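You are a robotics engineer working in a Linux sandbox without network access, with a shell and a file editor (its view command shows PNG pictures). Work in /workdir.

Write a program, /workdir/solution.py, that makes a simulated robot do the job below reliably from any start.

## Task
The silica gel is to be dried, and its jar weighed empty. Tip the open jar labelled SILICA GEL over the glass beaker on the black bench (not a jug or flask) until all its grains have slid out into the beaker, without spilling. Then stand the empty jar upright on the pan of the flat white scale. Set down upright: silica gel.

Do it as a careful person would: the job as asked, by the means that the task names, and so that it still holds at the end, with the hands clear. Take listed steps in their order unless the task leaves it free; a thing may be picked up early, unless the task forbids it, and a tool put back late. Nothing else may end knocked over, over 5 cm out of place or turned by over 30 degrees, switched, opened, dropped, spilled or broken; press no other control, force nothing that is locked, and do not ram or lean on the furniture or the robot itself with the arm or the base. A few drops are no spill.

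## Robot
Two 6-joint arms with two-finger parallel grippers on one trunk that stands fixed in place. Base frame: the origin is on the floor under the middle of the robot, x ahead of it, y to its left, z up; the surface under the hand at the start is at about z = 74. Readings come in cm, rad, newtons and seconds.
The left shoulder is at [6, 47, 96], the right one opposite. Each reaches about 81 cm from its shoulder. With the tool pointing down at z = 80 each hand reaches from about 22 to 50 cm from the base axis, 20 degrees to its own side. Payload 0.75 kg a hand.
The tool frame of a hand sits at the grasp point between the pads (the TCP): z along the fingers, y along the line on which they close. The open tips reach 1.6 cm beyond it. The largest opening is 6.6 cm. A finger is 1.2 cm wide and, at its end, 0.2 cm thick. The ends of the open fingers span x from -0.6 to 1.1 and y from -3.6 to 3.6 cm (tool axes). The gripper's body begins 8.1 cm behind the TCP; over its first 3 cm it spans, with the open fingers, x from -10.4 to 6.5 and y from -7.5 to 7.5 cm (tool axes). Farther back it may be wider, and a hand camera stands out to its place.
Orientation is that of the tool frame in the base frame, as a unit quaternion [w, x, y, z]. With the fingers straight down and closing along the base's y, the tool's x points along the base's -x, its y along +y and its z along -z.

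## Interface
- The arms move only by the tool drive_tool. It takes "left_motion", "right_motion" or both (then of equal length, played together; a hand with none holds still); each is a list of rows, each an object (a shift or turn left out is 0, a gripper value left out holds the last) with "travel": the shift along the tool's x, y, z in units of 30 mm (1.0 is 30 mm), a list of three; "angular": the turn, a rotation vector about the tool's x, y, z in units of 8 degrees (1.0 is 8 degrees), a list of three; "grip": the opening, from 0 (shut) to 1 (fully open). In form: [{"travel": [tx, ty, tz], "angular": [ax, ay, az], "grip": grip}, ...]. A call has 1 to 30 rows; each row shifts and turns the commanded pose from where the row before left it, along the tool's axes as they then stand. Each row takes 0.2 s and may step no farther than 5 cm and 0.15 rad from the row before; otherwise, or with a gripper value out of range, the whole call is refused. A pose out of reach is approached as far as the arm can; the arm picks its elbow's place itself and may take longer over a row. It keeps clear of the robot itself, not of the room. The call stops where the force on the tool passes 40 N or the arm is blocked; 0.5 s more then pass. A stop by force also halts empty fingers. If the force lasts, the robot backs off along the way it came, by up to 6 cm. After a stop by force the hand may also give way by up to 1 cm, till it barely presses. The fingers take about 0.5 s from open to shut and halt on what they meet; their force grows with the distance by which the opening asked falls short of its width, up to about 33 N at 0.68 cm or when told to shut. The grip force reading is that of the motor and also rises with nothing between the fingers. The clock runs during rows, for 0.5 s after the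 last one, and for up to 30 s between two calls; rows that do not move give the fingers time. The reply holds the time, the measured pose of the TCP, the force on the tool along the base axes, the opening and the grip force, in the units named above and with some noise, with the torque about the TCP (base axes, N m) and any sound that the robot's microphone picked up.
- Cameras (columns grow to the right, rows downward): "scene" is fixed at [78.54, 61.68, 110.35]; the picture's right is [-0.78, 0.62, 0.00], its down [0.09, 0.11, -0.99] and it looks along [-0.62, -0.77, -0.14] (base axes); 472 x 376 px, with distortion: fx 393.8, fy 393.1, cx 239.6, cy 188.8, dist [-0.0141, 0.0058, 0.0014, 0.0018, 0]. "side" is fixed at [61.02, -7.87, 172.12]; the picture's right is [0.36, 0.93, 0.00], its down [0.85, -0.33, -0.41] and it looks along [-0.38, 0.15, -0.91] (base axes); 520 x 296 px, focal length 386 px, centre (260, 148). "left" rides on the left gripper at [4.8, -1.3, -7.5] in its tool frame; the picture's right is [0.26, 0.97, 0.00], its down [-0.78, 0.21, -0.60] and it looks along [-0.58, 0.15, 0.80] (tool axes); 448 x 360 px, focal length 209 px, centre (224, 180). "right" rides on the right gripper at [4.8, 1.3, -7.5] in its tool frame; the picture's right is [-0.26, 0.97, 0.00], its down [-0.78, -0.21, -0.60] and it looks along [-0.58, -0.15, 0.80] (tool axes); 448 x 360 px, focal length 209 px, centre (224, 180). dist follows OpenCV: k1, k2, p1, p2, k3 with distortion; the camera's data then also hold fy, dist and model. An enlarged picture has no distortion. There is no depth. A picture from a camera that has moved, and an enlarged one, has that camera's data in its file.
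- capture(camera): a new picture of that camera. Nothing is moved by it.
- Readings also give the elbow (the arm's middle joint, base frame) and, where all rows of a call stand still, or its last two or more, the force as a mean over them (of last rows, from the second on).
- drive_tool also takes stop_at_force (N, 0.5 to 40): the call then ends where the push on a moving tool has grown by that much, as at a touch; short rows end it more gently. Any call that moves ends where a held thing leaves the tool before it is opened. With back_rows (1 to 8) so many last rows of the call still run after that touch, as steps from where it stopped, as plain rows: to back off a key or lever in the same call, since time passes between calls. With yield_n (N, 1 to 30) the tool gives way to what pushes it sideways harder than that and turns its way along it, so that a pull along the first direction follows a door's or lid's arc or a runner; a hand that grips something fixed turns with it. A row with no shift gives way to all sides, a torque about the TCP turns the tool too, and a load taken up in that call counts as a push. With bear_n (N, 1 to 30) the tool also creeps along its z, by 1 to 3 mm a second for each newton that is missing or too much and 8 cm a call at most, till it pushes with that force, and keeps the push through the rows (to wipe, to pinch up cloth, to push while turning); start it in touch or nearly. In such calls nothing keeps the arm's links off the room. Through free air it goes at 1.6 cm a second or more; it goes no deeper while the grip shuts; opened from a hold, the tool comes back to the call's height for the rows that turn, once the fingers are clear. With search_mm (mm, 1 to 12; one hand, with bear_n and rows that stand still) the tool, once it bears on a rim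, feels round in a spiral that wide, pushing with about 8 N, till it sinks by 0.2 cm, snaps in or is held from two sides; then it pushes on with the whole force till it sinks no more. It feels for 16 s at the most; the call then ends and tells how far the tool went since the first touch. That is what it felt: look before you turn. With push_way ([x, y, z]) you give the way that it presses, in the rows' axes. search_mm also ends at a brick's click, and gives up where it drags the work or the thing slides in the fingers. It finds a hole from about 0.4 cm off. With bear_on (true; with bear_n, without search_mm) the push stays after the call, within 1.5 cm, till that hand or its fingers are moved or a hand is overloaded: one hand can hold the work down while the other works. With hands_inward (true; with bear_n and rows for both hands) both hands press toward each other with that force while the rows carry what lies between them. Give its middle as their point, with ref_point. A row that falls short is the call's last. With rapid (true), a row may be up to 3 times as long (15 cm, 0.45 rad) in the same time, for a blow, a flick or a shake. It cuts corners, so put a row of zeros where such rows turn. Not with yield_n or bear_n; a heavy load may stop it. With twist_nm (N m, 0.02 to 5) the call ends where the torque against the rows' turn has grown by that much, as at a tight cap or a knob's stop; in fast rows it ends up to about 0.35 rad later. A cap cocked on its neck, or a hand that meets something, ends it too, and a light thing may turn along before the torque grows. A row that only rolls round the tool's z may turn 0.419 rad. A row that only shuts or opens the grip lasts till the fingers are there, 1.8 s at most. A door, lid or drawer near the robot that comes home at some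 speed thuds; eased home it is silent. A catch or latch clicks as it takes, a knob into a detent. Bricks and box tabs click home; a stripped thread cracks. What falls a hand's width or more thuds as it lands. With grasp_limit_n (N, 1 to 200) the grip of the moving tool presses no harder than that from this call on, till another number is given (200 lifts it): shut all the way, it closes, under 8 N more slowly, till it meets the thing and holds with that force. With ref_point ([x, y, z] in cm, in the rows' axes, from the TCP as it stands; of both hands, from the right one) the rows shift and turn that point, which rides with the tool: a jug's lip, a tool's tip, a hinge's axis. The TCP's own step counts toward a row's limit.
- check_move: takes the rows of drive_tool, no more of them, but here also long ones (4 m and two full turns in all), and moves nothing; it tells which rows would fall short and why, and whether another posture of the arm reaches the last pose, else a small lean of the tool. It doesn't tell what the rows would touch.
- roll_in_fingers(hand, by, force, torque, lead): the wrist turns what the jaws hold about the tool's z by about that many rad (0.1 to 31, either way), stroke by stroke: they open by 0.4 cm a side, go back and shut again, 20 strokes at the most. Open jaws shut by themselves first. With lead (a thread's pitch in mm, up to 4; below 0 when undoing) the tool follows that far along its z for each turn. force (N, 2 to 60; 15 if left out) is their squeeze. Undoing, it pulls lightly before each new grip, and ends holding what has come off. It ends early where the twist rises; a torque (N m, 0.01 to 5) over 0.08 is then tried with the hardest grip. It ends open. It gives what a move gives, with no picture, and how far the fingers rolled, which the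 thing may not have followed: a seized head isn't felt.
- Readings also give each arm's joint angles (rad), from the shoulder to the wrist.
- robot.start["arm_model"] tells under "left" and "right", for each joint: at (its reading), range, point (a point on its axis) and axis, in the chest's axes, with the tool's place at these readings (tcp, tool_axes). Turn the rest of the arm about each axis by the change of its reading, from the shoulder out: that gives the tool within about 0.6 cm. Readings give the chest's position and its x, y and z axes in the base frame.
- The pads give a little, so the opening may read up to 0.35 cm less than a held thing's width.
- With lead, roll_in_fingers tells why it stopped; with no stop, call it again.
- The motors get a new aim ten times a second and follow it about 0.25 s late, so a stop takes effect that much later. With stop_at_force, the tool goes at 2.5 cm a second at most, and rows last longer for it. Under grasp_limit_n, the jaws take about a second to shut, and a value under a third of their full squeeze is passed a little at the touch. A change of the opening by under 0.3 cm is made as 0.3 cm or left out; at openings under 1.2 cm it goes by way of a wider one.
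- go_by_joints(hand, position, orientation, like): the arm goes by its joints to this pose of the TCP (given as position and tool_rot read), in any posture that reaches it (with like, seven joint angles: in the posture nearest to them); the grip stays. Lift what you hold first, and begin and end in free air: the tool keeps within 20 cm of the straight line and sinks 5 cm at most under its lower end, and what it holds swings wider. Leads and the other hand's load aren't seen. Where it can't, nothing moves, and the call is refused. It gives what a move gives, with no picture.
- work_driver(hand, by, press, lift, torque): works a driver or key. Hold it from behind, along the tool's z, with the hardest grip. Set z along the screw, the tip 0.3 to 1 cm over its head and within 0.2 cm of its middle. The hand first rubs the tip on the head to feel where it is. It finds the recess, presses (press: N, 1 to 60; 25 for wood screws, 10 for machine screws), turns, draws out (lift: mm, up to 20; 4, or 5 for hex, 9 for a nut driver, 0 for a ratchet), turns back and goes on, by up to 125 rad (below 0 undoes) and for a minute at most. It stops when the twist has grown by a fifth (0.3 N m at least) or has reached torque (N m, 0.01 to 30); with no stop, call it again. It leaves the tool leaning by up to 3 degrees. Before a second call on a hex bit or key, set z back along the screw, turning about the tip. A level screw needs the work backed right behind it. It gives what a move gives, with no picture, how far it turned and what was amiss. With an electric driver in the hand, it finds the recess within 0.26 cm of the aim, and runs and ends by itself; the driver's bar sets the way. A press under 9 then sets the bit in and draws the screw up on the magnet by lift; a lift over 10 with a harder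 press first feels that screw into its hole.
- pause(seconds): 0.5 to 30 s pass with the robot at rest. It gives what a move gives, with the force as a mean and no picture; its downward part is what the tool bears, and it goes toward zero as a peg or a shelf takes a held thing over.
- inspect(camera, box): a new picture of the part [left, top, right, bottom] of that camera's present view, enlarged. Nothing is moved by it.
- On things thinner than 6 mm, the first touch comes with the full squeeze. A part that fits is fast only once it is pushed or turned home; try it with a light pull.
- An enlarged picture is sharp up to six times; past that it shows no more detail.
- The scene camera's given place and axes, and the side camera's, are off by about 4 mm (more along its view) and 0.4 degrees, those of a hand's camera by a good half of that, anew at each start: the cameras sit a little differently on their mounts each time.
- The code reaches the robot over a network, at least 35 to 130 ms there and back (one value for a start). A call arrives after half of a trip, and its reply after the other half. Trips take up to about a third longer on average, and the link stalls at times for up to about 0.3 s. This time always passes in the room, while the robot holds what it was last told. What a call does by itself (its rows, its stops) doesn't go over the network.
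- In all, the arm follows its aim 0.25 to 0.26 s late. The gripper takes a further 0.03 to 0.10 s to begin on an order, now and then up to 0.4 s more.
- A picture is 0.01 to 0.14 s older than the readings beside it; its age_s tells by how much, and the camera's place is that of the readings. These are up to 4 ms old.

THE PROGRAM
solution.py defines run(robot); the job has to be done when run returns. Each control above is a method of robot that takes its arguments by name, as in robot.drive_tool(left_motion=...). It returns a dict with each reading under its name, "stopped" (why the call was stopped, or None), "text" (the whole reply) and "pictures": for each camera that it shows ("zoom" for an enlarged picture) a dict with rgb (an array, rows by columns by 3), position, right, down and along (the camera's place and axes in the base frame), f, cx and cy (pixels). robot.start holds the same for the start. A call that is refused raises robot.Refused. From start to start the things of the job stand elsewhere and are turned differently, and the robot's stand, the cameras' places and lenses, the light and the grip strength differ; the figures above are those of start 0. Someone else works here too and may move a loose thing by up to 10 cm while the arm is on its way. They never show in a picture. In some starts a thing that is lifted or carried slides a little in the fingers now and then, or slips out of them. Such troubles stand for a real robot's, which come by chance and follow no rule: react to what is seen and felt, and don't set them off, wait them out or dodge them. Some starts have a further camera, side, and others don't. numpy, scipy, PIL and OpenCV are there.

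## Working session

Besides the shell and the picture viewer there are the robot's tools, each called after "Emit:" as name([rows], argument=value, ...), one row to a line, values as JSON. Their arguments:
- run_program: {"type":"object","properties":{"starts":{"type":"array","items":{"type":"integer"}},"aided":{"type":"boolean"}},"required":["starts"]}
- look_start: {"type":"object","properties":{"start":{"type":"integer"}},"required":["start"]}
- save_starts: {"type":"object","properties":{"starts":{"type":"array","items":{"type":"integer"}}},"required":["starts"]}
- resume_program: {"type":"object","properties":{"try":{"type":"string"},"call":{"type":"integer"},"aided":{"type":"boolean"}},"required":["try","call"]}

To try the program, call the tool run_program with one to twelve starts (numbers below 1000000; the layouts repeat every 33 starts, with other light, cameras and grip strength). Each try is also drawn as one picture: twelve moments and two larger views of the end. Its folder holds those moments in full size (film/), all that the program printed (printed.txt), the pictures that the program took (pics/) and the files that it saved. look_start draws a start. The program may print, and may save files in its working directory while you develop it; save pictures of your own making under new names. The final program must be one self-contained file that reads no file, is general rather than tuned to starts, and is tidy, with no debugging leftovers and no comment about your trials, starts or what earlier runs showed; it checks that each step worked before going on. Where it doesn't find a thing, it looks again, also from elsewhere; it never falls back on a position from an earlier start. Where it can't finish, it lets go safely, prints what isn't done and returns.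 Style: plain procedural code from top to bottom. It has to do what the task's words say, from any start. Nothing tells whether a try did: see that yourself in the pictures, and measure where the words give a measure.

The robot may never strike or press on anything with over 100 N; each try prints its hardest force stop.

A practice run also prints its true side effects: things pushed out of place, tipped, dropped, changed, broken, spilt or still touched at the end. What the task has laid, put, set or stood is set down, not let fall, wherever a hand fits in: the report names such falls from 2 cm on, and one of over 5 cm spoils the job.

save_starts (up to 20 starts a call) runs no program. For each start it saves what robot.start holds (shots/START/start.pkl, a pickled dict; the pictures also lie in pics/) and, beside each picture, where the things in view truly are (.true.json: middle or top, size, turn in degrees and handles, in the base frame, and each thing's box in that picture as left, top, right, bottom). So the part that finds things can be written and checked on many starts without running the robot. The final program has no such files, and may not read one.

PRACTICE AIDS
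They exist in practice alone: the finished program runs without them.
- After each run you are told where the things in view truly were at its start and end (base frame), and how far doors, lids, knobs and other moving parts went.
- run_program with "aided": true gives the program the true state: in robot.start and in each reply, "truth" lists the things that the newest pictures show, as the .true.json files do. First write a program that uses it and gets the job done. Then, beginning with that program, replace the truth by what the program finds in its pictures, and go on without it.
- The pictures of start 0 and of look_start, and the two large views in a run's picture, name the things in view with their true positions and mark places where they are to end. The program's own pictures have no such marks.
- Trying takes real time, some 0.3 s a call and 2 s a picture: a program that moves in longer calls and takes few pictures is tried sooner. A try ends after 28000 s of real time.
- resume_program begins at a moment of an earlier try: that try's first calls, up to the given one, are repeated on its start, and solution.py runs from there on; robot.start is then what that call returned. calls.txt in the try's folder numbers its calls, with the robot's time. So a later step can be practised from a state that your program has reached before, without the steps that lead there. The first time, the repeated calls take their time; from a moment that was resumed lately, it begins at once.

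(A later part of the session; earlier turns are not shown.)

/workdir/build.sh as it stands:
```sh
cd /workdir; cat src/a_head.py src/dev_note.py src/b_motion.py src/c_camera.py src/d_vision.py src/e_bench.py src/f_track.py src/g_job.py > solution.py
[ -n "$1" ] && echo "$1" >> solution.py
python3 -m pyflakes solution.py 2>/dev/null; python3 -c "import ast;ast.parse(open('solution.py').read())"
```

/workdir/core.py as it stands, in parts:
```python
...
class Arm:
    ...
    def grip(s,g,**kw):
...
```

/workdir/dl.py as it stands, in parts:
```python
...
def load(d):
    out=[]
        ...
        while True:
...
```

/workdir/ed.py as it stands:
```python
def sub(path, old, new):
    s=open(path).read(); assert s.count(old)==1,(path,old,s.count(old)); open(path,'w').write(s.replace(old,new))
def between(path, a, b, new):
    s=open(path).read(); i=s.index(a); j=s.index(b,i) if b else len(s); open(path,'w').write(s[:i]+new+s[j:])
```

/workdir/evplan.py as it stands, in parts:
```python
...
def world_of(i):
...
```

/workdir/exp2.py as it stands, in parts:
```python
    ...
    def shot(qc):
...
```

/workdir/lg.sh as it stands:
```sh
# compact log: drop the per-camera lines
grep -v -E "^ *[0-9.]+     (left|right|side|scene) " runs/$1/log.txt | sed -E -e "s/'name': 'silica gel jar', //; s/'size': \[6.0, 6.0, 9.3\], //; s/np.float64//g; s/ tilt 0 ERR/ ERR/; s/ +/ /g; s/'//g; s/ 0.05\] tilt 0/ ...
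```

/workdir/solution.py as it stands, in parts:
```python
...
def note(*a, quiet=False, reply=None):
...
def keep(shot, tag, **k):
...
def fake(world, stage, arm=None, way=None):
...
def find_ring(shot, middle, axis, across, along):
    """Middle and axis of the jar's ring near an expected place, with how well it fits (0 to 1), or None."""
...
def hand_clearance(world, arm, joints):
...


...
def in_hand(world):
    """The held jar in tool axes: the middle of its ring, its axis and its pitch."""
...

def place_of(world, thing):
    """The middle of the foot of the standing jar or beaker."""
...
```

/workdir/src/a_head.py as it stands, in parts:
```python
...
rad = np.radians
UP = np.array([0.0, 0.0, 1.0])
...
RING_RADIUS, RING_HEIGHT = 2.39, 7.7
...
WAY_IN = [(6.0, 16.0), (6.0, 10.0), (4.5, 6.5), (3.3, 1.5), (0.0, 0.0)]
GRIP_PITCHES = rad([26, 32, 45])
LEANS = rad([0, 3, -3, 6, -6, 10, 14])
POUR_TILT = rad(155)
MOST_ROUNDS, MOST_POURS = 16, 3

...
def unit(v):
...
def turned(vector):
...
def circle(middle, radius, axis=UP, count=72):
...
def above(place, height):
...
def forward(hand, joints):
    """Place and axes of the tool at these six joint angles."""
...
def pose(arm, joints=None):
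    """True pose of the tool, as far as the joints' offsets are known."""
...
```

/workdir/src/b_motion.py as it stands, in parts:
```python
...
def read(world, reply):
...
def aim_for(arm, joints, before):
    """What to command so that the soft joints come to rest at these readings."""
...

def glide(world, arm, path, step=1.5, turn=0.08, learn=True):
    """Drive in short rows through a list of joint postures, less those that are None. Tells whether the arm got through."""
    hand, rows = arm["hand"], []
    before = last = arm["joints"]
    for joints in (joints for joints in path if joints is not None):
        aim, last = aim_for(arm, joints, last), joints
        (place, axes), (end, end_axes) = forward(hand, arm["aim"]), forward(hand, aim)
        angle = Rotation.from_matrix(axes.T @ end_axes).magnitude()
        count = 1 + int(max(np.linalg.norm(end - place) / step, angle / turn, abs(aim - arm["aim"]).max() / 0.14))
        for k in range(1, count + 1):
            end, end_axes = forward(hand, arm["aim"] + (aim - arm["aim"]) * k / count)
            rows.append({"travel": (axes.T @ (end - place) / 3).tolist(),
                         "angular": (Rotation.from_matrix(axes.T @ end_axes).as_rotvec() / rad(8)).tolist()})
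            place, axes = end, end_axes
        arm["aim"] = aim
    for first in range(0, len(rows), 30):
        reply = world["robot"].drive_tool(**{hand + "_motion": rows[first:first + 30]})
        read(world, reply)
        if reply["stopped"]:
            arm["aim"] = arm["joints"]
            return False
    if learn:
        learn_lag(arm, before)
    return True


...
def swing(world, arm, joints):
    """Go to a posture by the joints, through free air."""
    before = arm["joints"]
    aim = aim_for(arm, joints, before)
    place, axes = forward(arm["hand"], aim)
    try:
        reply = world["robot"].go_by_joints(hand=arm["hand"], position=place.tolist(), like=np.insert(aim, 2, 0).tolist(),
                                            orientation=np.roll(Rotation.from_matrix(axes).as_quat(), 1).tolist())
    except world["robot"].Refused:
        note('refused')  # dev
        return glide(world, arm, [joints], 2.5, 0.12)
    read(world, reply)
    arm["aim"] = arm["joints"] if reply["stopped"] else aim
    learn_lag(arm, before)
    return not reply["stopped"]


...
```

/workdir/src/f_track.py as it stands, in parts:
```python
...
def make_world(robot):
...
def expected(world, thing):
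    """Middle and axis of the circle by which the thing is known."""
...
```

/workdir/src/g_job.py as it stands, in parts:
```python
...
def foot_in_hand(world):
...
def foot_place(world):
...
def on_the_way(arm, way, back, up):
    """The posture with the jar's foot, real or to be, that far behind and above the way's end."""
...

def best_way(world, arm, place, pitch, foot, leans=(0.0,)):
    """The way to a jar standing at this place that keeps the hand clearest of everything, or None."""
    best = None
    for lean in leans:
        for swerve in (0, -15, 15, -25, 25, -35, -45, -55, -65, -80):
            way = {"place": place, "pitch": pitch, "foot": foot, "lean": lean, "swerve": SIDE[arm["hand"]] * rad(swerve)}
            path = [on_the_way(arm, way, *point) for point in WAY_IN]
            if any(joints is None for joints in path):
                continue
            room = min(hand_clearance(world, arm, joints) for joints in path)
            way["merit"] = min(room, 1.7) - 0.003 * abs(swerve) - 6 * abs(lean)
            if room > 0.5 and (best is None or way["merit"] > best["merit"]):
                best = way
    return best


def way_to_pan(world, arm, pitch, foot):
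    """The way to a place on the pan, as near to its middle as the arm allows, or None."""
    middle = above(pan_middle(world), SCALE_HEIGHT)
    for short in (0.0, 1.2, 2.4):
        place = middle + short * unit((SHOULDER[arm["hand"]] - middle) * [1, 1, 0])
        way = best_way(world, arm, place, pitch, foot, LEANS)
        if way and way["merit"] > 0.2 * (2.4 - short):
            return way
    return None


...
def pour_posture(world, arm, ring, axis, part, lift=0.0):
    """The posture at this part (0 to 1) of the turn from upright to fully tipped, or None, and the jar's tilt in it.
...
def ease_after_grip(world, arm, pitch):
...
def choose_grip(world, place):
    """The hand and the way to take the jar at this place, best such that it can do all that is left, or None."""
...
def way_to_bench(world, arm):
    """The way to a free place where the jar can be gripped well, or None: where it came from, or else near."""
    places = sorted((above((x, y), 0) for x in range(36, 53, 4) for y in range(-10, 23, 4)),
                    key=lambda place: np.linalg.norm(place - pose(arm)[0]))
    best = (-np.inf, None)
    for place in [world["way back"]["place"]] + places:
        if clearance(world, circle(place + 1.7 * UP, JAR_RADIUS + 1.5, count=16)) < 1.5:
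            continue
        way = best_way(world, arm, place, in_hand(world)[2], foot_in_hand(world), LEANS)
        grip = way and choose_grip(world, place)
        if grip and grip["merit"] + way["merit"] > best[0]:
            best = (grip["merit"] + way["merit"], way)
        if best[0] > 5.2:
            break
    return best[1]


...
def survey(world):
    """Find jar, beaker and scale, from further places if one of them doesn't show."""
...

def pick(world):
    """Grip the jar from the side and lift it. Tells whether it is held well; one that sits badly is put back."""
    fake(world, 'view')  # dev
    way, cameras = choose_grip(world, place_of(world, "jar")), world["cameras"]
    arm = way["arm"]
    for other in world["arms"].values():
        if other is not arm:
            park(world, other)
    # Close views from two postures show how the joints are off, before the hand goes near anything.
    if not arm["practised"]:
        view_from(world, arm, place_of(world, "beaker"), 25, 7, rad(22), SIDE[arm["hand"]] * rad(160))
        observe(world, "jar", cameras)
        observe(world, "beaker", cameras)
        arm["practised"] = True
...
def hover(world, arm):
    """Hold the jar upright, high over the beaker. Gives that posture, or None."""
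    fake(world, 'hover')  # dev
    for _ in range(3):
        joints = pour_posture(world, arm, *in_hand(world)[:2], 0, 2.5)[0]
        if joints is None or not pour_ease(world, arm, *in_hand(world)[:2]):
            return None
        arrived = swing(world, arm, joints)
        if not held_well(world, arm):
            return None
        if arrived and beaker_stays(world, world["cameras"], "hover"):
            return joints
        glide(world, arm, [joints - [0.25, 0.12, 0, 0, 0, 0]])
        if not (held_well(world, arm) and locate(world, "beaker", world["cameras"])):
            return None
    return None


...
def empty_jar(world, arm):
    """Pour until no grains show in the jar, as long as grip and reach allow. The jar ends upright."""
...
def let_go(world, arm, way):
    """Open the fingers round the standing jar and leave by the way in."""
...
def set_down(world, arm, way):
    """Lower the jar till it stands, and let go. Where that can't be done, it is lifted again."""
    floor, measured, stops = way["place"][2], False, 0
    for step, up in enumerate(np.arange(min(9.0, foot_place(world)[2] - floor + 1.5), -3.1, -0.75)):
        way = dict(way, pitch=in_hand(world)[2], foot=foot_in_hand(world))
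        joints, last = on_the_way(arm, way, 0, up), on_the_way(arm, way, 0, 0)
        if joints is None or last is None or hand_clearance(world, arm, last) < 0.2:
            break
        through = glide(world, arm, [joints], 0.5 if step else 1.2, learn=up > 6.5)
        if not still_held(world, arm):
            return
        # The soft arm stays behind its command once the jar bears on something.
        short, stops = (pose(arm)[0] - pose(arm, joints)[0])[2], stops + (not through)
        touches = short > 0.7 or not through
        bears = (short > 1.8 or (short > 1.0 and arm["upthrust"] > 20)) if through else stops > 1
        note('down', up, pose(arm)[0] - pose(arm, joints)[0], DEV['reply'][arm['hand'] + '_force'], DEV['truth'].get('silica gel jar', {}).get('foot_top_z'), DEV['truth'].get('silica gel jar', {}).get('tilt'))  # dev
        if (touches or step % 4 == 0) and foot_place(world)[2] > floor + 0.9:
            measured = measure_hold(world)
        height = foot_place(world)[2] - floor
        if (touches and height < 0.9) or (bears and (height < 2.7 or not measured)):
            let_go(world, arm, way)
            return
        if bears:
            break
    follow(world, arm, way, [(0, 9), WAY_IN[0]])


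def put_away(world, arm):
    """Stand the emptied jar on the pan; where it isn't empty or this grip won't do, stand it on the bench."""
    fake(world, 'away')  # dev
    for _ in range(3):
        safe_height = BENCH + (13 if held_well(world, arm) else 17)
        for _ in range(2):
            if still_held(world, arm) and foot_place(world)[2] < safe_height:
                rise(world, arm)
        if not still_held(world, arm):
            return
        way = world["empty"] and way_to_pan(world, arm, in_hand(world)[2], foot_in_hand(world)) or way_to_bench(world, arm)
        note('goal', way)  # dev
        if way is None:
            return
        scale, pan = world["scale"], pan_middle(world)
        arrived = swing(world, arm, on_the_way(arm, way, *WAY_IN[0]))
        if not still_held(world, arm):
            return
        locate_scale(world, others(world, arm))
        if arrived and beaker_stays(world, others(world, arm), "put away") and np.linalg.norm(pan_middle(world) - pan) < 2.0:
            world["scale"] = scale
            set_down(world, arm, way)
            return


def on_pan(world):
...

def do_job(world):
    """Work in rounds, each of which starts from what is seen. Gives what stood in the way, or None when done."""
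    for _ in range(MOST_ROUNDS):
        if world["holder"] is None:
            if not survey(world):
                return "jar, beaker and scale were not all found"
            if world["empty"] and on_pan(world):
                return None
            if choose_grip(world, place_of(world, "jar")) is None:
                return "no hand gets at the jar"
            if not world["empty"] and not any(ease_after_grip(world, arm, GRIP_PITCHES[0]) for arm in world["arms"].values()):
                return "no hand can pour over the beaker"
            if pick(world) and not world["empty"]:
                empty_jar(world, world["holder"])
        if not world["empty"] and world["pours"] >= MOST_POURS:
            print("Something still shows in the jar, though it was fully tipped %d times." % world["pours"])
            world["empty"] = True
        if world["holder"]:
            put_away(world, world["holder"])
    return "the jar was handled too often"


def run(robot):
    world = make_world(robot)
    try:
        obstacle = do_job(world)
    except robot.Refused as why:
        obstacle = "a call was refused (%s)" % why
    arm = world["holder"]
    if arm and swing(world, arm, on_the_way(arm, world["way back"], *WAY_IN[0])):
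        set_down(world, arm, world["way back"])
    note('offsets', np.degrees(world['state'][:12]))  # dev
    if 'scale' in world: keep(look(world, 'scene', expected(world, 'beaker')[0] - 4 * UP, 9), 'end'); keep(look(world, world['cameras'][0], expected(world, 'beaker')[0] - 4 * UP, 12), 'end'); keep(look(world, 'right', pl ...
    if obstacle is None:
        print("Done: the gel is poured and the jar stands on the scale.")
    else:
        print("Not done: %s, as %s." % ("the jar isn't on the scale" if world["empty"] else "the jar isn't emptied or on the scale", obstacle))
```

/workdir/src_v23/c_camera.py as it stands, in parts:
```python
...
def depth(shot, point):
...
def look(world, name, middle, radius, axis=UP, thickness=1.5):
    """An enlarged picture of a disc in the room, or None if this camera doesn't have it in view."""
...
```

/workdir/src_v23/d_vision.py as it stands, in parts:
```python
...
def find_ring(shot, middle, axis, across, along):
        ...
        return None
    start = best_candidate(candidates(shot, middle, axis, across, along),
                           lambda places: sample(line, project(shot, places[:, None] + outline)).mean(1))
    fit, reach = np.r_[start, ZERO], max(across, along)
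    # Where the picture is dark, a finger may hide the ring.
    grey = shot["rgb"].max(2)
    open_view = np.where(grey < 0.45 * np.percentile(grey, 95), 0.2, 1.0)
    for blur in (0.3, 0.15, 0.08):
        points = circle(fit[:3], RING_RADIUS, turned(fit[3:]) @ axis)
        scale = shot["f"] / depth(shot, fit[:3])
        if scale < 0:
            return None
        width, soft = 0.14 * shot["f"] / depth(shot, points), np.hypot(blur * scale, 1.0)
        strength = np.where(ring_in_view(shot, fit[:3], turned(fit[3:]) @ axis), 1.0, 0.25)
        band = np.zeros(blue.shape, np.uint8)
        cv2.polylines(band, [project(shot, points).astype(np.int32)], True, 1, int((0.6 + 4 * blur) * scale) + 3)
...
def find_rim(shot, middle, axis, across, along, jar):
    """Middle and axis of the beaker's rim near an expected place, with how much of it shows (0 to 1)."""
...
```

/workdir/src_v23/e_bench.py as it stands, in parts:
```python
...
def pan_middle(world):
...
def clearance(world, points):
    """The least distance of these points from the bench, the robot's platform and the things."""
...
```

```bash
cd /workdir; for r in 1 22; do echo == $r; sh lg.sh 025_start$r 150 | grep -E "FAKE|SEARCH|MISS|SURPR|grip|gap|stopped|open|left \{|goal|refused|grain|= [a-z]+ 0.0" | head -50; done
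```

```text
== 1
 4.4 SEARCH jar
 4.4 SEARCH beaker
 16.2 FAKE reach jar (2.5, 0)
 16.2 grip right [26. 15.] 5.08 True offsets [-1.54 -0.57 0.82 4.35 -0.01 0.42]
 21.5 SURPRISED jar [(scene, (0.83), 73, array([43.24, 4.16, 82.15])), (right, (0.92), 21, array([42.68, 3.73, 81.77])), (left, (0.91), 61, array([42.
 21.5 = jar 0.0 [45.23 3.89 78.65] ERR [ 2.23 -0.21]
 27.3 SURPRISED jar [(scene, (0.83), 68, array([43.22, 4.14, 82.14])), (right, (0.86), 7, array([42.84, 3.99, 81.76])), (left, (0.85), 45, array([42.8
 27.3 = jar 0.0 [45.23 3.89 78.65] ERR [ 2.23 -0.21]
 27.3 SEARCH jar
 33.1 grip right [ 26. -15.] 5.27 True offsets [-1.52 -0.62 0.91 4.39 -0.09 0.27]
 49.0 gap 5.83 {centre: [43.0, 4.1, 78.7], yaw: 105.0, tilt: 0, foot_top_z: [74.0, 83.4]}
 53.0 FAKE hover beaker (3, 7)
 53.0 FAKE away beaker (-3, -6)
 53.0 goal {place: array([42.68, 3.91, 74. ]), pitch: (0.43911525516504385), foot: array([4.2 , 0.02, 1.59]), lean: (0.0), swerve: (-0.261799387799149
 56.3 SURPRISED beaker [(scene, (0.84), 49, array([44.69, 13.05, 82.71])), (left, (0.78), 10, array([45.73, 13.18, 83.21]))]
 56.3 = beaker 0.0 [45.59 14.39 78.75] ERR [-0.11 0.69]
 56.3 SEARCH beaker
 77.9 open [ 0.09 0. -0.12] {centre: [43.0, 4.3, 78.6], yaw: 108.0, tilt: 0, foot_top_z: [74.0, 83.3]}
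 82.3 left {centre: [43.0, 4.3, 78.6], yaw: 108.0, tilt: 0, foot_top_z: [74.0, 83.3]}
 89.7 grip right [ 26. -15.] 5.27 True offsets [-1.45 -0.47 0.59 4.27 0.13 0.12]
105.7 gap 5.76 {centre: [43.0, 4.4, 78.7], yaw: 108.0, tilt: 0, foot_top_z: [74.0, 83.3]}
130.8 open [ 0.03 0.18 -0.15] {centre: [43.0, 4.5, 78.6], yaw: 127.0, tilt: 0, foot_top_z: [74.0, 83.3]}
135.4 left {centre: [43.0, 4.5, 78.6], yaw: 127.0, tilt: 0, foot_top_z: [74.0, 83.3]}
142.2 grip right [ 26. -15.] 5.26 True offsets [-1.39 -0.54 0.73 4.31 0. 0.34]
158.5 gap 5.88 {centre: [42.9, 4.6, 78.7], yaw: 127.0, tilt: 0, foot_top_z: [74.0, 83.3]}
183.3 open [ 0.26 0.01 -0.06] {centre: [43.2, 4.7, 78.6], yaw: 139.0, tilt: 0, foot_top_z: [74.0, 83.3]}
187.6 left {centre: [43.2, 4.7, 78.6], yaw: 139.0, tilt: 0, foot_top_z: [74.0, 83.3]}
194.6 grip right [ 26. -15.] 5.17 True offsets [-1.39 -0.49 0.71 4.34 -0.02 0.32]
208.8 gap 5.76 {centre: [43.2, 4.7, 78.7], yaw: 139.0, tilt: 0, foot_top_z: [74.0, 83.3]}
234.3 open [ 0.11 0.17 -0.04] {centre: [43.3, 5.0, 78.6], yaw: 159.0, tilt: 0, foot_top_z: [74.0, 83.3]}
239.0 left {centre: [43.3, 5.0, 78.6], yaw: 159.0, tilt: 0, foot_top_z: [74.0, 83.3]}
245.7 grip right [26. 0.] 5.06 True offsets [-1.35 -0.57 0.8 4.33 -0.02 0.45]
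260.7 gap 5.71 {centre: [43.3, 5.1, 78.7], yaw: 159.0, tilt: 0, foot_top_z: [74.0, 83.3]}
314.9 grain area 0.0
314.9 goal {place: array([ 31.8, -16.5, 75.8]), pitch: (0.36136168204077723), foot: array([3.62, 0.07, 1.65]), lean: (0.10471975511965978), swerve: (0
314.9 refused
340.6 open [0.08 0.31 0.09] {centre: [32.3, -15.9, 80.4], yaw: 178.0, tilt: 0, foot_top_z: [75.8, 85.1]}
345.0 left {centre: [32.3, -15.9, 80.4], yaw: 178.0, tilt: 0, foot_top_z: [75.8, 85.1]}
== 22
 4.5 SEARCH jar
 4.5 SEARCH beaker
 19.6 FAKE reach beaker (0, 8)
 19.6 grip left [26. -0.] 5.32 True offsets [ 0.77 -0.27 0.4 -2.29 -0.56 2.31]
 26.2 = beaker 0.0 [43.92 26.85 78.75] ERR [0.12 8.35]
 26.2 SEARCH beaker
 46.4 grip left [26. 25.] 5.24 True offsets [ 0.77 0.14 -0.02 -2.35 -0.54 2.71]
 63.6 gap 5.66 {centre: [47.4, 0.8, 78.7], yaw: -85.0, tilt: 0, foot_top_z: [74.0, 83.3]}
 71.6 FAKE pour beaker (-2, -2)
 81.5 SURPRISED beaker [(side, (0.7), 261, array([44.08, 18.91, 81.76])), (scene, (0.87), 225, array([43.8 , 18.17, 82.83]))]
 81.5 = beaker 0.0 [42.01 16.85 78.75] ERR [-1.79 -1.65]
 81.5 SEARCH beaker
145.3 grain area 0.0
145.3 FAKE away scale (-3, -8)
145.3 goal {place: array([ 28.89, -23.5 , 75.8 ]), pitch: (0.45739887742036806), foot: array([3.81, 0. , 1.88]), lean: (0.0), swerve: (-0.261799387799
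150.1 goal {place: array([ 32.8, -16.5, 75.8]), pitch: (0.45042528573480184), foot: array([3.87, 0.02, 1.85]), lean: (0.0), swerve: (-0.0), merit: (1.
150.1 refused
181.5 open [ 0.04 -0.09 0.03] {centre: [32.5, -17.1, 80.4], yaw: -129.0, tilt: 0, foot_top_z: [75.8, 85.1]}
186.2 left {centre: [32.5, -17.1, 80.4], yaw: -129.0, tilt: 0, foot_top_z: [75.8, 85.1]}
```

```bash
cd /workdir; python3 - <<'EOF'
from ed import *
p='src/b_motion.py'
between(p,'def glide(','    for first in range(0, len(rows), 30):','''def even_steps(hand, first, last, count):
    """Shift and turn, in tool axes, of each of so many even steps of the joints from one posture to another."""
    poses = [forward(hand, joints) for joints in np.linspace(first, last, count + 1)]
    return [(axes.T @ (end - place), Rotation.from_matrix(axes.T @ end_axes).as_rotvec())
            for (place, axes), (end, end_axes) in zip(poses, poses[1:])]


def glide(world, arm, path, step=1.5, turn=0.08, learn=True):
    """Drive in short rows through the postures of a list that aren't None. Tells whether the arm got through."""
    hand, rows = arm["hand"], []
    before = last = arm["joints"]
    for joints in (joints for joints in path if joints is not None):
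        aim, last = aim_for(arm, joints, last), joints
        pace = np.linalg.norm(even_steps(hand, arm["aim"], aim, 8), axis=2) / [step, turn]
        count = 1 + int(max(8 * pace.max(), abs(aim - arm["aim"]).max() / 0.14))
        rows += [{"travel": (shift / 3).tolist(), "angular": (spin / rad(8)).tolist()}
                 for shift, spin in even_steps(hand, arm["aim"], aim, count)]
        arm["aim"] = aim
''')
sub(p,'''    """Go to a posture by the joints, through free air."""
    before''','''    """Go to a posture by the joints, through free air. Tells whether the arm got there."""
    if joints is None:
        return False
    before''')
p='src/g_job.py'
sub(p,'''def best_way(world, arm, place, pitch, foot, leans=(0.0,)):
    """The way to a jar standing at this place that keeps the hand clearest of everything, or None."""
    best = None
    for lean in leans:
''','''def best_way(world, arm, place, pitch, foot, placing=False):
    """The way to a jar standing at this place that keeps the hand clearest of everything, or None.

    For placing, the jar may lean a little, and the arm needs reach to spare to press it down.
    """
    best = None
    for lean in LEANS if placing else [0.0]:
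''')
sub(p,'''            if any(joints is None for joints in path):
                continue
            room''','''            if any(joints is None for joints in path) or (placing and on_the_way(arm, way, -0.5, -2.5) is None):
                continue
            room''')
s=open(p).read(); s=s.replace('foot, LEANS)','foot, placing=True)').replace('foot_in_hand(world), LEANS)','foot_in_hand(world), placing=True)'); open(p,'w').write(s)
sub(p,'''        if joints is None or last is None or hand_clearance(world, arm, last) < 0.2:
            break
''','''        if joints is None and measured and foot_place(world)[2] < floor + 0.5:
            let_go(world, arm, way)
            return
        if joints is None or last is None or hand_clearance(world, arm, last) < 0.2:
            break
''')
sub(p,'''    for _ in range(3):
        safe_height''','''    for attempt in range(5):
        safe_height''')
sub(p,'''        way = world["empty"] and way_to_pan(world, arm, in_hand(world)[2], foot_in_hand(world)) or way_to_bench(world, arm)
''','''        way = way_to_pan(world, arm, in_hand(world)[2], foot_in_hand(world)) if world["empty"] and attempt < 4 else None
        way = way or way_to_bench(world, arm)
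''')
sub(p,'''            world["scale"] = scale
            set_down(world, arm, way)
            return
''','''            world["scale"] = scale
            set_down(world, arm, way)
''')
sub(p,'''    fake(world, 'view')  # dev
    way, cameras = choose_grip(world, place_of(world, "jar")), world["cameras"]
    arm = way["arm"]
''','''    fake(world, 'view')  # dev
    cameras = world["cameras"]
''')
sub(p,'def pick(world):','def pick(world, arm):')
sub(p,'''            if choose_grip(world, place_of(world, "jar")) is None:
''','''            grip = choose_grip(world, place_of(world, "jar"))
            if grip is None:
''')
sub(p,'''            if pick(world) and not world["empty"]:
                empty_jar(world, world["holder"])
''','''            if pick(world, grip["arm"]) and not world["empty"]:
                empty_jar(world, grip["arm"])
''')
sub('src/a_head.py','MOST_ROUNDS, MOST_POURS = 16, 3','MOST_ROUNDS, MOST_POURS = 24, 3')
EOF
sh build.sh; python3 evplan.py 2>&1 | cut -c1-140 | awk '{print}' | grep -v -F "[True, True]"
cat > t5.py <<'EOF'
from dl import *
import importlib.util,sys
sp=importlib.util.spec_from_file_location('sol','solution.py'); M=importlib.util.module_from_spec(sp); sp.loader.exec_module(M)
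S=load('runs/023_start1555'); ims=[]
C=np.array([[0.26,0.97,0],[-0.78,0.21,-0.6],[-0.58,0.15,0.8]]).T
for t in (36.6,46.6,276.8,278.6,282.0):
    ss=[s for s in S if s['tag']=='held' and abs(s['t']-t)<0.06][:3]
    own=[s for s in ss if s['camera']=='left'][0]
    place,axes=M.forward('left',own['joints']); turn=own['axes']@own['read axes'].T; axes=turn@axes; place=own['place']+turn@(place-own['read place'])
    ring=(own['middle']-place)@axes; ax=own['axis']@axes; pitch=np.arctan2(-ax[2],-ax[0])
    for tn in (0.35,0,-0.35):
        r=ring-(ring@ax+0.5)*ax; a=np.array([-np.cos(pitch+tn),0,-np.sin(pitch+tn)]); out=[]
        for s in ss:
            f=M.find_ring(s,place+axes@r,axes@a,s['across'],s['along'])
            if f: fa=f[1]@axes; out.append((s['camera'],round(f[2],2),(f[0]-place)@axes,round(np.degrees(np.arctan2(-fa[2],-fa[0])))))
        print(t,tn,*out)
EOF
python3 t5.py | sed 's/np.float64//g; s/array//g'
```

```text
1 jar [43.   4.1] beaker [45.7 13.7] scale [ 30.5 -17. ] -90.0 right [ 26. -15.] 4.93 ease L/R [np.float64(1.0), np.float64(0.98)] pan L/R [
2 jar [45.1 -1.2] beaker [44.6 10.1] scale [ 30.5 -17. ] -90.0 right [ 26. -45.] 4.88 ease L/R [np.float64(1.0), np.float64(1.0)] pan L/R [T
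4 jar [48.9  3.1] beaker [43.9 17.9] scale [ 30.5 -17. ] -90.0 left [26. 35.] 4.91 ease L/R [np.float64(1.0), np.float64(0.63)] pan L/R [Tru
5 jar [43.   6.4] beaker [44.7 17.9] scale [ 30.5 -17. ] -90.0 left [26. 45.] 4.88 ease L/R [np.float64(1.0), np.float64(0.56)] pan L/R [Tru
8 jar [43.2 -8.2] beaker [45.7  2.5] scale [ 30.5 -22. ] -90.0 right [ 26. -55.] 4.85 ease L/R [np.float64(1.0), np.float64(1.0)] pan L/R [T
10 jar [53.6 -9.2] beaker [50.6  5.1] scale [ 35.5 -22. ] -90.0 right [ 26. -45.] 4.88 ease L/R [np.float64(1.0), np.float64(1.0)] pan L/R [
13 jar [50.2  4.3] beaker [45.2 16.3] scale [ 30.5 -12. ] -90.0 left [26. 55.] 4.85 ease L/R [np.float64(1.0), np.float64(0.74)] pan L/R [Tr
16 jar [50.1  2.5] beaker [51.  13.1] scale [ 30.5 -12. ] -90.0 left [26. 45.] 4.71 ease L/R [np.float64(1.0), np.float64(0.64)] pan L/R [Tr
17 jar [46.2  1.3] beaker [44.6 17.4] scale [ 30.5 -17. ] -90.0 left [26. 25.] 4.94 ease L/R [np.float64(1.0), np.float64(0.64)] pan L/R [Tr
22 jar [47.4  0.8] beaker [43.8 18.5] scale [ 30.5 -17. ] -90.0 left [26. 25.] 4.94 ease L/R [np.float64(1.0), np.float64(0.55)] pan L/R [Tr
23 jar [46.7  6.6] beaker [44.7 17.5] scale [ 30.5 -17. ] -90.0 left [26. 65.] 4.82 ease L/R [np.float64(1.0), np.float64(0.62)] pan L/R [Tr
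24 jar [49.8  4.2] beaker [43.1 17.4] scale [ 30.5 -17. ] -90.0 left [26. 55.] 4.85 ease L/R [np.float64(1.0), np.float64(0.76)] pan L/R [Tr
25 jar [43.   5.3] beaker [43.1 16.8] scale [ 30.5 -17. ] -90.0 left [26. 55.] 4.85 ease L/R [np.float64(1.0), np.float64(0.83)] pan L/R [Tr
27 jar [44.2 -2.6] beaker [45.   8.4] scale [ 30.5 -17. ] -90.0 left [26. 55.] 4.85 ease L/R [np.float64(1.0), np.float64(1.0)] pan L/R [Tru
28 jar [49.2 -9.1] beaker [43.7  2.2] scale [ 30.5 -22. ] -90.0 right [ 32. -15.] 4.36 ease L/R [np.float64(1.0), np.float64(1.0)] pan L/R [
31 jar [44.2 -0.2] beaker [46.8  8.8] scale [ 30.5 -17. ] -90.0 right [32.  0.] 4.4 ease L/R [np.float64(1.0), np.float64(1.0)] pan L/R [Tru
36.6 0.35 ('scene', (0.58), ([ 0.55,  1.09, -1.14]), 55) ('right', (0.8), ([ 1.11,  1.41, -0.45]), 49) ('left', (0.96), ([ 1.01, -0.06, -1.53]), 48)
36.6 0 ('scene', (0.74), ([ 0.41, -1.54, -1.91]), 15) ('right', (0.55), ([-5.38,  1.66, -0.25]), 20) ('left', (0.94), ([ 1.06,  0.  , -1.35]), 45)
36.6 -0.35 ('scene', (0.77), ([-0.16, -0.41, -2.05]), 11) ('right', (0.55), ([-4.89,  1.55, -0.26]), 7) ('left', (0.96), ([ 1.1 , -0.06, -1.26]), 43)
46.6 0.35 ('scene', (0.91), ([ 1.24,  0.06, -1.51]), 55) ('right', (0.88), ([ 1.2 ,  0.26, -1.45]), 51) ('left', (0.97), ([ 1.36, -0.11, -1.77]), 51)
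46.6 0 ('scene', (0.83), ([ 0.87, -0.26, -1.75]), 40) ('right', (0.83), ([ 0.77,  0.5 , -1.98]), 31) ('left', (0.95), ([ 1.46, -0.07, -1.61]), 47)
46.6 -0.35 ('scene', (0.93), ([-1.38,  1.64,  0.93]), 6) ('right', (0.76), ([ 0.19,  0.79, -2.3 ]), 10) ('left', (0.91), ([ 1.55,  0.06, -1.3 ]), 41)
276.8 0.35 ('right', (0.82), ([ 2.26, -0.87, -0.48]), 51) ('left', (0.92), ([ 2.85, -0.02, -0.49]), 50)
276.8 0 ('right', (0.5), ([ 1.72, -0.6 , -1.07]), 28) ('left', (0.9), ([ 2.99, -0.  , -0.32]), 44)
276.8 -0.35 ('scene', (-0.45), ([0.82, 1.64, 2.27]), 3) ('right', (0.66), ([ 1.  , -0.23, -1.38]), 4) ('left', (0.82), ([3.3 , 0.19, 0.37]), 34)
278.6 0.35 ('right', (0.88), ([ 2.28, -0.88, -0.4 ]), 52) ('left', (0.93), ([ 2.85,  0.01, -0.54]), 51)
278.6 0 ('scene', (-4.08), ([ 1.21, -2.66,  4.13]), 19) ('right', (0.61), ([ 1.7 , -0.59, -1.08]), 27) ('left', (0.9), ([ 2.99,  0.02, -0.41]), 45)
278.6 -0.35 ('scene', (-0.37), ([0.51, 1.7 , 2.39]), 11) ('right', (0.31), ([-0.18,  0.75,  2.53]), 8) ('left', (0.8), ([3.4 , 0.27, 0.5 ]), 32)
282.0 0.35 ('right', (0.87), ([ 2.43, -0.82, -0.51]), 49) ('left', (0.92), ([ 2.9 ,  0.01, -0.69]), 46)
282.0 0 ('right', (0.61), ([-0.29,  0.74,  2.77]), 28) ('left', (0.92), ([ 2.98,  0.01, -0.63]), 43)
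282.0 -0.35 ('scene', (-0.51), ([0.97, 1.65, 2.34]), 6) ('right', (0.8), ([ 2.48, -1.32, -2.25]), 6) ('left', (0.83), ([3.32, 0.24, 0.08]), 32)
```

```bash
cd /workdir; cat evplan.py; grep -h -c refused runs/02[2-5]*/log.txt | tr '\n' ' '; grep -h -B1 refused runs/02[2-5]*/log.txt | grep -v -E "refused|^--" | cut -c1-220 | sed 's/np.float64//g' | head -20
```

```text
import importlib.util,sys,pickle,json,glob,numpy as np,time
sp=importlib.util.spec_from_file_location('sol','solution.py'); M=importlib.util.module_from_spec(sp); sp.loader.exec_module(M)
class R: pass
def world_of(i):
    r=R(); r.start=pickle.load(open(f'shots/{i}/start.pkl','rb')); w=M.make_world(r)
    th={}
    for f in glob.glob(f'shots/{i}/pics/*.true.json'):
        for t in json.load(open(f))['things']: th[t['name']]=t
    w['state'][36:38]=th['silica gel jar']['centre'][:2]; w['state'][38:40]=th['lab beaker']['centre'][:2]
    w['scale']=np.array(th['bench scale']['centre'][:2]),0.0
    tr=[t for n,t in th.items() if 'tray' in n]
    w['room']=np.full(M.MAP[0].shape,50.)
    for t in tr:
        c=t['centre']; y=np.radians(t['yaw']); dx=M.MAP[0]-c[0]; dy=M.MAP[1]-c[1]
        a=abs(dx*np.cos(y)+dy*np.sin(y))-t['size'][0]/2; b=abs(-dx*np.sin(y)+dy*np.cos(y))-t['size'][1]/2
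        w['room']=np.minimum(w['room'],np.hypot(np.maximum(a,0),np.maximum(b,0)))
    return w,th
if __name__=='__main__':
  for i in range(33):
    w,th=world_of(i); t0=time.time()
    way=M.choose_grip(w,M.place_of(w,'jar'))
    print(i,'jar',w['state'][36:38],'beaker',w['state'][38:40],'scale',w['scale'][0],th['bench scale'].get('yaw'),way['arm']['hand'],np.degrees([way['pitch'],way['swerve']]),round(way['merit'],2),'ease L/R',[round(M.ease_after_grip(w,a,np.radians(26)),2) for a in w['arms'].values()],'pan L/R',[M.way_to_pan(w,a,np.radians(26),M.foot_at_grip(np.radians(26))) is not None for a in w['arms'].values()],round(time.time()-t0,1))
2 0 0 0 0 2 0 0 0 1 0 0 0 1 0 0 0 0 0 0 1 0 0 0 1 2 1 0 0 0 0 0  39.9   = held 2.76 [46.99 -8.47 94.56] tilt 1 ERR [-0.41 -0.07 -0.04] tilt 1 in hand [-2.95  0.04 -1.6 ] [25.21  0.34]
338.4   = held 3.53 [47.28 -7.22 93.47] tilt 2 ERR [-0.22 -0.02 -0.03] tilt 2 in hand [-2.92  0.03 -1.48] [24.8   0.15]
 96.0   = held 3.76 [34.27 -2.5  93.98] tilt 1 ERR [ 0.07 -0.2  -0.02] tilt 1 in hand [-3.15  0.03 -1.57] [25.92  0.01]
152.4 goal {'place': array([ 32.3, -17. ,  75.8]), 'pitch': (0.4401165871675738), 'foot': array([3.97, 0.03, 1.56]), 'lean': (0.0), 'swerve': (0.4363323129985824), 'merit': (1.625)
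 99.5 goal {'place': array([44., 30., 74.]), 'pitch': (0.8187778382219513), 'foot': array([ 2.7 , -0.  ,  3.19]), 'lean': (0.0), 'swerve': (-0.2617993877991494), 'merit': (1.655)}
 39.4   = held 2.63 [44.48  3.56 93.93] tilt 1 ERR [ 0.08  0.46 -0.07] tilt 0 in hand [-2.79 -0.02 -1.58] [25.86  0.09]
 97.1   = held 2.84 [47.7  -7.65 93.36] tilt 2 ERR [-0.3  -0.15 -0.04] tilt 1 in hand [-2.95  0.04 -1.09] [25.44  0.33]
314.9 goal {'place': array([ 31.8, -16.5,  75.8]), 'pitch': (0.36136168204077723), 'foot': array([3.62, 0.07, 1.65]), 'lean': (0.10471975511965978), 'swerve': (0.4363323129985824), 'merit': 
 78.0 goal {'place': array([48., 14., 74.]), 'pitch': (0.5636848970415523), 'foot': array([ 4.92, -0.12,  3.66]), 'lean': (0.0), 'swerve': (1.3962634015954636), 'merit': (1.46)}
560.5 down 0.0 [0.2  0.02 0.13] [-5.2, 23.9, 9.4] [75.7, 85.3] 1
150.1 goal {'place': array([ 32.8, -16.5,  75.8]), 'pitch': (0.45042528573480184), 'foot': array([3.87, 0.02, 1.85]), 'lean': (0.0), 'swerve': (-0.0), 'merit': (1.7)}
```

```bash
cd /workdir; cat > t6.py <<'EOF'
from evplan import *
def scan(w,arm,a,b,foot,held=True):
    ps=[M.pose(arm,q) for q in np.linspace(a,b,30)]; ax=-M.unit(foot)
    hc=min(M.hand_clearance(w,arm,q) for q in np.linspace(a,b,30))
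    jc=min(M.clearance(w,M.circle(p+A@foot,3.0,A@ax,12)) for p,A in ps); fz=min((p+A@foot)[2]-74 for p,A in ps)
    tilt=max(np.degrees(np.arccos(min(1,(A@ax)[2]))) for p,A in ps)
    return 'hand %.1f jar %.1f foot %.1f tilt %2.0f'%(hc,jc,fz,tilt)
for i in range(33):
    w,th=world_of(i); way=M.choose_grip(w,M.place_of(w,'jar')); arm=way['arm']; foot=way['foot']
    a=M.on_the_way(arm,way,*M.WAY_IN[0]); h=M.pour_posture(w,arm,foot-7.7*M.unit(foot),-M.unit(foot),0,2.5)[0]
    pw=M.way_to_pan(w,arm,way['pitch'],foot)
    print(i,arm['hand'][0],int(np.degrees(way['swerve'])),'|',scan(w,arm,a,h,foot),'|',pw and (scan(w,arm,h-[.12,0,0,0,0,0],M.on_the_way(arm,pw,*M.WAY_IN[0]),foot),int(np.degrees(pw['swerve'])),round(np.degrees(pw['lean'])),round(float(np.linalg.norm(pw['place'][:2]-M.pan_middle(w))),1)))
EOF
python3 t6.py
```

```text
0 l 45 | hand 8.4 jar 5.8 foot 15.7 tilt 14 | ('hand 8.5 jar 6.0 foot 15.7 tilt  0', 0, 0, 0.0)
1 r -14 | hand 8.4 jar 5.8 foot 15.7 tilt  6 | ('hand 9.3 jar 7.6 foot 15.7 tilt 12', 25, 0, 0.0)
2 r -45 | hand 8.4 jar 5.8 foot 15.7 tilt 18 | ('hand 9.1 jar 7.3 foot 15.7 tilt 11', 25, 0, 0.0)
3 l 0 | hand 8.1 jar 5.8 foot 15.7 tilt  0 | ('hand 8.5 jar 6.0 foot 15.7 tilt  0', 0, 0, 0.0)
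4 l 35 | hand 8.4 jar 5.8 foot 15.7 tilt 10 | ('hand 8.5 jar 6.0 foot 15.7 tilt  0', 0, 0, 0.0)
5 l 45 | hand 8.4 jar 5.8 foot 15.7 tilt 13 | ('hand 8.5 jar 6.0 foot 15.7 tilt  0', 0, 0, 0.0)
6 l 0 | hand 8.4 jar 5.8 foot 15.7 tilt  0 | ('hand 8.4 jar 5.9 foot 15.7 tilt  0', 0, 0, 0.0)
7 l -25 | hand 8.4 jar 5.8 foot 15.7 tilt  9 | ('hand 8.4 jar 5.9 foot 15.7 tilt  0', 0, 0, 0.0)
8 r -55 | hand 8.4 jar 5.8 foot 15.7 tilt 20 | ('hand 8.9 jar 7.0 foot 15.7 tilt 11', 25, 0, 0.0)
9 l 14 | hand 8.4 jar 5.8 foot 15.7 tilt  3 | ('hand 8.4 jar 5.9 foot 15.7 tilt  0', 0, 0, 0.0)
10 r -45 | hand 8.4 jar 5.8 foot 15.7 tilt 18 | ('hand 9.1 jar 7.4 foot 15.7 tilt  0', 0, 0, 0.0)
11 l 14 | hand 8.4 jar 5.8 foot 15.7 tilt  4 | ('hand 8.5 jar 5.9 foot 15.7 tilt  0', 0, 0, 0.0)
12 l 14 | hand 8.4 jar 5.8 foot 15.7 tilt  2 | ('hand 8.4 jar 5.9 foot 15.7 tilt  0', 0, 0, 0.0)
13 l 55 | hand 8.4 jar 5.8 foot 15.7 tilt 20 | ('hand 8.5 jar 5.9 foot 15.7 tilt  0', 0, 0, 0.0)
14 l 0 | hand 8.4 jar 5.8 foot 15.7 tilt  0 | ('hand 8.4 jar 6.0 foot 15.7 tilt  0', 0, 0, 1.2)
15 l 25 | hand 8.4 jar 5.8 foot 15.7 tilt  5 | ('hand 8.4 jar 5.9 foot 15.7 tilt  0', 0, 0, 0.0)
16 l 45 | hand 8.4 jar 5.8 foot 15.7 tilt 16 | ('hand 8.5 jar 5.9 foot 15.7 tilt  0', 0, 0, 0.0)
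17 l 25 | hand 8.4 jar 5.8 foot 15.7 tilt  6 | ('hand 8.5 jar 6.0 foot 15.7 tilt  0', 0, 0, 0.0)
18 l 0 | hand 8.4 jar 5.8 foot 15.7 tilt  0 | ('hand 8.4 jar 5.9 foot 15.7 tilt  0', 0, 0, 0.0)
19 l 25 | hand 8.4 jar 5.8 foot 15.7 tilt  5 | ('hand 8.4 jar 5.9 foot 15.7 tilt  0', 0, 0, 0.0)
20 l 0 | hand 8.2 jar 5.8 foot 15.7 tilt  0 | ('hand 8.4 jar 5.9 foot 15.7 tilt  0', 0, 0, 0.0)
21 l 0 | hand 8.3 jar 5.8 foot 15.7 tilt  0 | ('hand 8.4 jar 5.9 foot 15.7 tilt  0', 0, 0, 0.0)
22 l 25 | hand 8.4 jar 5.8 foot 15.7 tilt  6 | ('hand 8.5 jar 6.0 foot 15.7 tilt  0', 0, 0, 0.0)
23 l 65 | hand 8.4 jar 5.8 foot 15.7 tilt 23 | ('hand 8.5 jar 6.0 foot 15.7 tilt  0', 0, 0, 0.0)
24 l 55 | hand 8.4 jar 5.8 foot 15.7 tilt 20 | ('hand 8.5 jar 6.0 foot 15.7 tilt  0', 0, 0, 0.0)
25 l 55 | hand 8.4 jar 5.8 foot 15.7 tilt 18 | ('hand 8.5 jar 6.0 foot 15.7 tilt  0', 0, 0, 0.0)
26 l 0 | hand 8.2 jar 5.8 foot 15.7 tilt  0 | ('hand 8.4 jar 5.9 foot 15.7 tilt  0', 0, 0, 0.0)
27 l 55 | hand 8.4 jar 5.8 foot 15.7 tilt 21 | ('hand 8.5 jar 6.0 foot 15.7 tilt  0', 0, 0, 0.0)
28 r -14 | hand 8.3 jar 5.8 foot 15.7 tilt  5 | ('hand 8.7 jar 6.9 foot 15.7 tilt  8', 14, 0, 0.0)
29 l 0 | hand 8.4 jar 5.8 foot 15.7 tilt  0 | ('hand 8.5 jar 5.9 foot 15.7 tilt  0', 0, 0, 0.0)
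30 l 14 | hand 8.4 jar 5.8 foot 15.7 tilt  2 | ('hand 8.5 jar 5.9 foot 15.7 tilt  0', 0, 0, 0.0)
31 r 0 | hand 8.3 jar 5.8 foot 15.7 tilt  0 | ('hand 9.0 jar 7.4 foot 15.7 tilt  9', 14, 0, 0.0)
32 l 0 | hand 8.4 jar 5.8 foot 15.7 tilt  0 | ('hand 8.4 jar 5.9 foot 15.7 tilt  0', 0, 0, 0.0)
```

```bash
cd /workdir; python3 - <<'EOF'
from ed import *
p='src/d_vision.py'
sub(p,'''        points = circle(fit[:3], RING_RADIUS, turned(fit[3:]) @ axis)
        scale = shot["f"] / depth(shot, fit[:3])
        if scale < 0:
            return None
''','''        points = circle(fit[:3], RING_RADIUS, turned(fit[3:]) @ axis)
        if depth(shot, points).min() < 1:
            return None
        scale = shot["f"] / depth(shot, fit[:3])
''')
p='src/g_job.py'
between(p,'def do_job(',None,'''def do_job(world):
    """Work in rounds, each of which starts from what is seen. Gives what stood in the way, or None when done."""
    doubt = None
    for _ in range(MOST_ROUNDS):
        if world["holder"] is None:
            if not survey(world):
                return "jar, beaker and scale were not all found"
            if world["empty"] and on_pan(world):
                return doubt
            grip = choose_grip(world, place_of(world, "jar"))
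            if grip is None:
                return "no hand gets at the jar"
            if not world["empty"] and not any(ease_after_grip(world, arm, GRIP_PITCHES[0]) for arm in world["arms"].values()):
                return "no hand can pour over the beaker"
            if pick(world, grip["arm"]) and not world["empty"]:
                empty_jar(world, grip["arm"])
        if not world["empty"] and world["pours"] >= MOST_POURS:
            world["empty"], doubt = True, "something still shows in the jar, though it was fully tipped %d times" % MOST_POURS
        if world["holder"]:
            put_away(world, world["holder"])
    return "the jar was handled too often"


def run(robot):
    world = make_world(robot)
    try:
        obstacle = do_job(world)
    except robot.Refused as why:
        obstacle = "a call was refused (%s)" % why
    arm = world["holder"]
    if arm:
        way = way_to_bench(world, arm) or world["way back"]
        swing(world, arm, on_the_way(arm, way, *WAY_IN[0]))
        set_down(world, arm, way)
    note('offsets', np.degrees(world['state'][:12]))  # dev
    if 'scale' in world: keep(look(world, 'scene', expected(world, 'beaker')[0] - 4 * UP, 9), 'end'); keep(look(world, world['cameras'][0], expected(world, 'beaker')[0] - 4 * UP, 12), 'end'); keep(look(world, 'right', place_of(world, 'jar') + 2 * UP, 7), 'end'); keep(look(world, world['cameras'][0], above(world['scale'][0], 2), 12), 'end')  # dev
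    if obstacle is None:
        print("Done: the gel is poured and the jar stands on the scale.")
    else:
        print("Not done, as %s. The gel is %spoured; the jar is %son the scale."
              % (obstacle, "" if world["pours"] else "not ", "" if world["empty"] and on_pan(world) else "not "))
''')
EOF
cat > final.sh <<'EOF'
cd /workdir; cat src/a_head.py src/b_motion.py src/c_camera.py src/d_vision.py src/e_bench.py src/f_track.py src/g_job.py | grep -v '# dev$' | cat -s | python3 -c "
import sys,re
s=sys.stdin.read()
s=re.sub(r'\n\n(def |# -----)',r'\n\n\n\1',s)
s=re.sub(r'(# -----[^\n]*)\n\n\ndef ',r'\1\n\ndef ',s)
open('solution.py','w').write(s.rstrip()+'\n')"
python3 -c "import ast;ast.parse(open('solution.py').read())"; wc -l solution.py; md5sum solution.py
EOF
sh build.sh
cat > t7.py <<'EOF'
from dl import *
import importlib.util,sys,time,traceback,warnings
warnings.simplefilter('error')
sp=importlib.util.spec_from_file_location('sol','solution.py'); M=importlib.util.module_from_spec(sp); sp.loader.exec_module(M)
rng=np.random.default_rng(int(sys.argv[1])); S=[s for d in sys.argv[2:] for s in load(d) if 'across' in s]
t0=time.time(); n=0; worst=0
while time.time()-t0<240:
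    s=S[rng.integers(len(S))]
    if s['camera'] not in M.HANDS and rng.random()<0.7: continue
    m=s['middle']+rng.normal(0,3,3); a=M.unit(s['axis']+rng.normal(0,0.3,3)); ac=rng.choice([2.5,5,10,16]); al=rng.uniform(0.2,6)
    if M.depth(s,m)<3: continue
    if rng.random()<0.1: s=dict(s,rgb=np.full_like(s['rgb'],rng.choice([0,30,255])))
    t=time.time()
    try:
        f=M.find_ring(s,m,a,ac,al) if rng.random()<0.5 else M.find_rim(s,m,a,ac,al,np.full(2,np.inf))
        if f is not None and not np.isfinite(np.r_[f[0],f[1],f[2]]).all(): print('nan',s['camera'],s['tag'])
    except BaseException as e: print(s['camera'],s['tag'],round(M.depth(s,m),1),ac,traceback.format_exc().split('\n')[-5:-1])
    worst=max(worst,time.time()-t); n+=1
print(n,'calls, slowest',worst)
EOF
python3 t7.py 1 runs/025_start1 runs/025_start22 > /tmp/f1.txt 2>&1 & python3 t7.py 2 runs/023_start1555 runs/025_start26 > /tmp/f2.txt 2>&1; wait; cat /tmp/f1.txt /tmp/f2.txt | cut -c1-330 | tail -20
```

```text
871 calls, slowest 2.193265914916992
916 calls, slowest 2.2623469829559326
```

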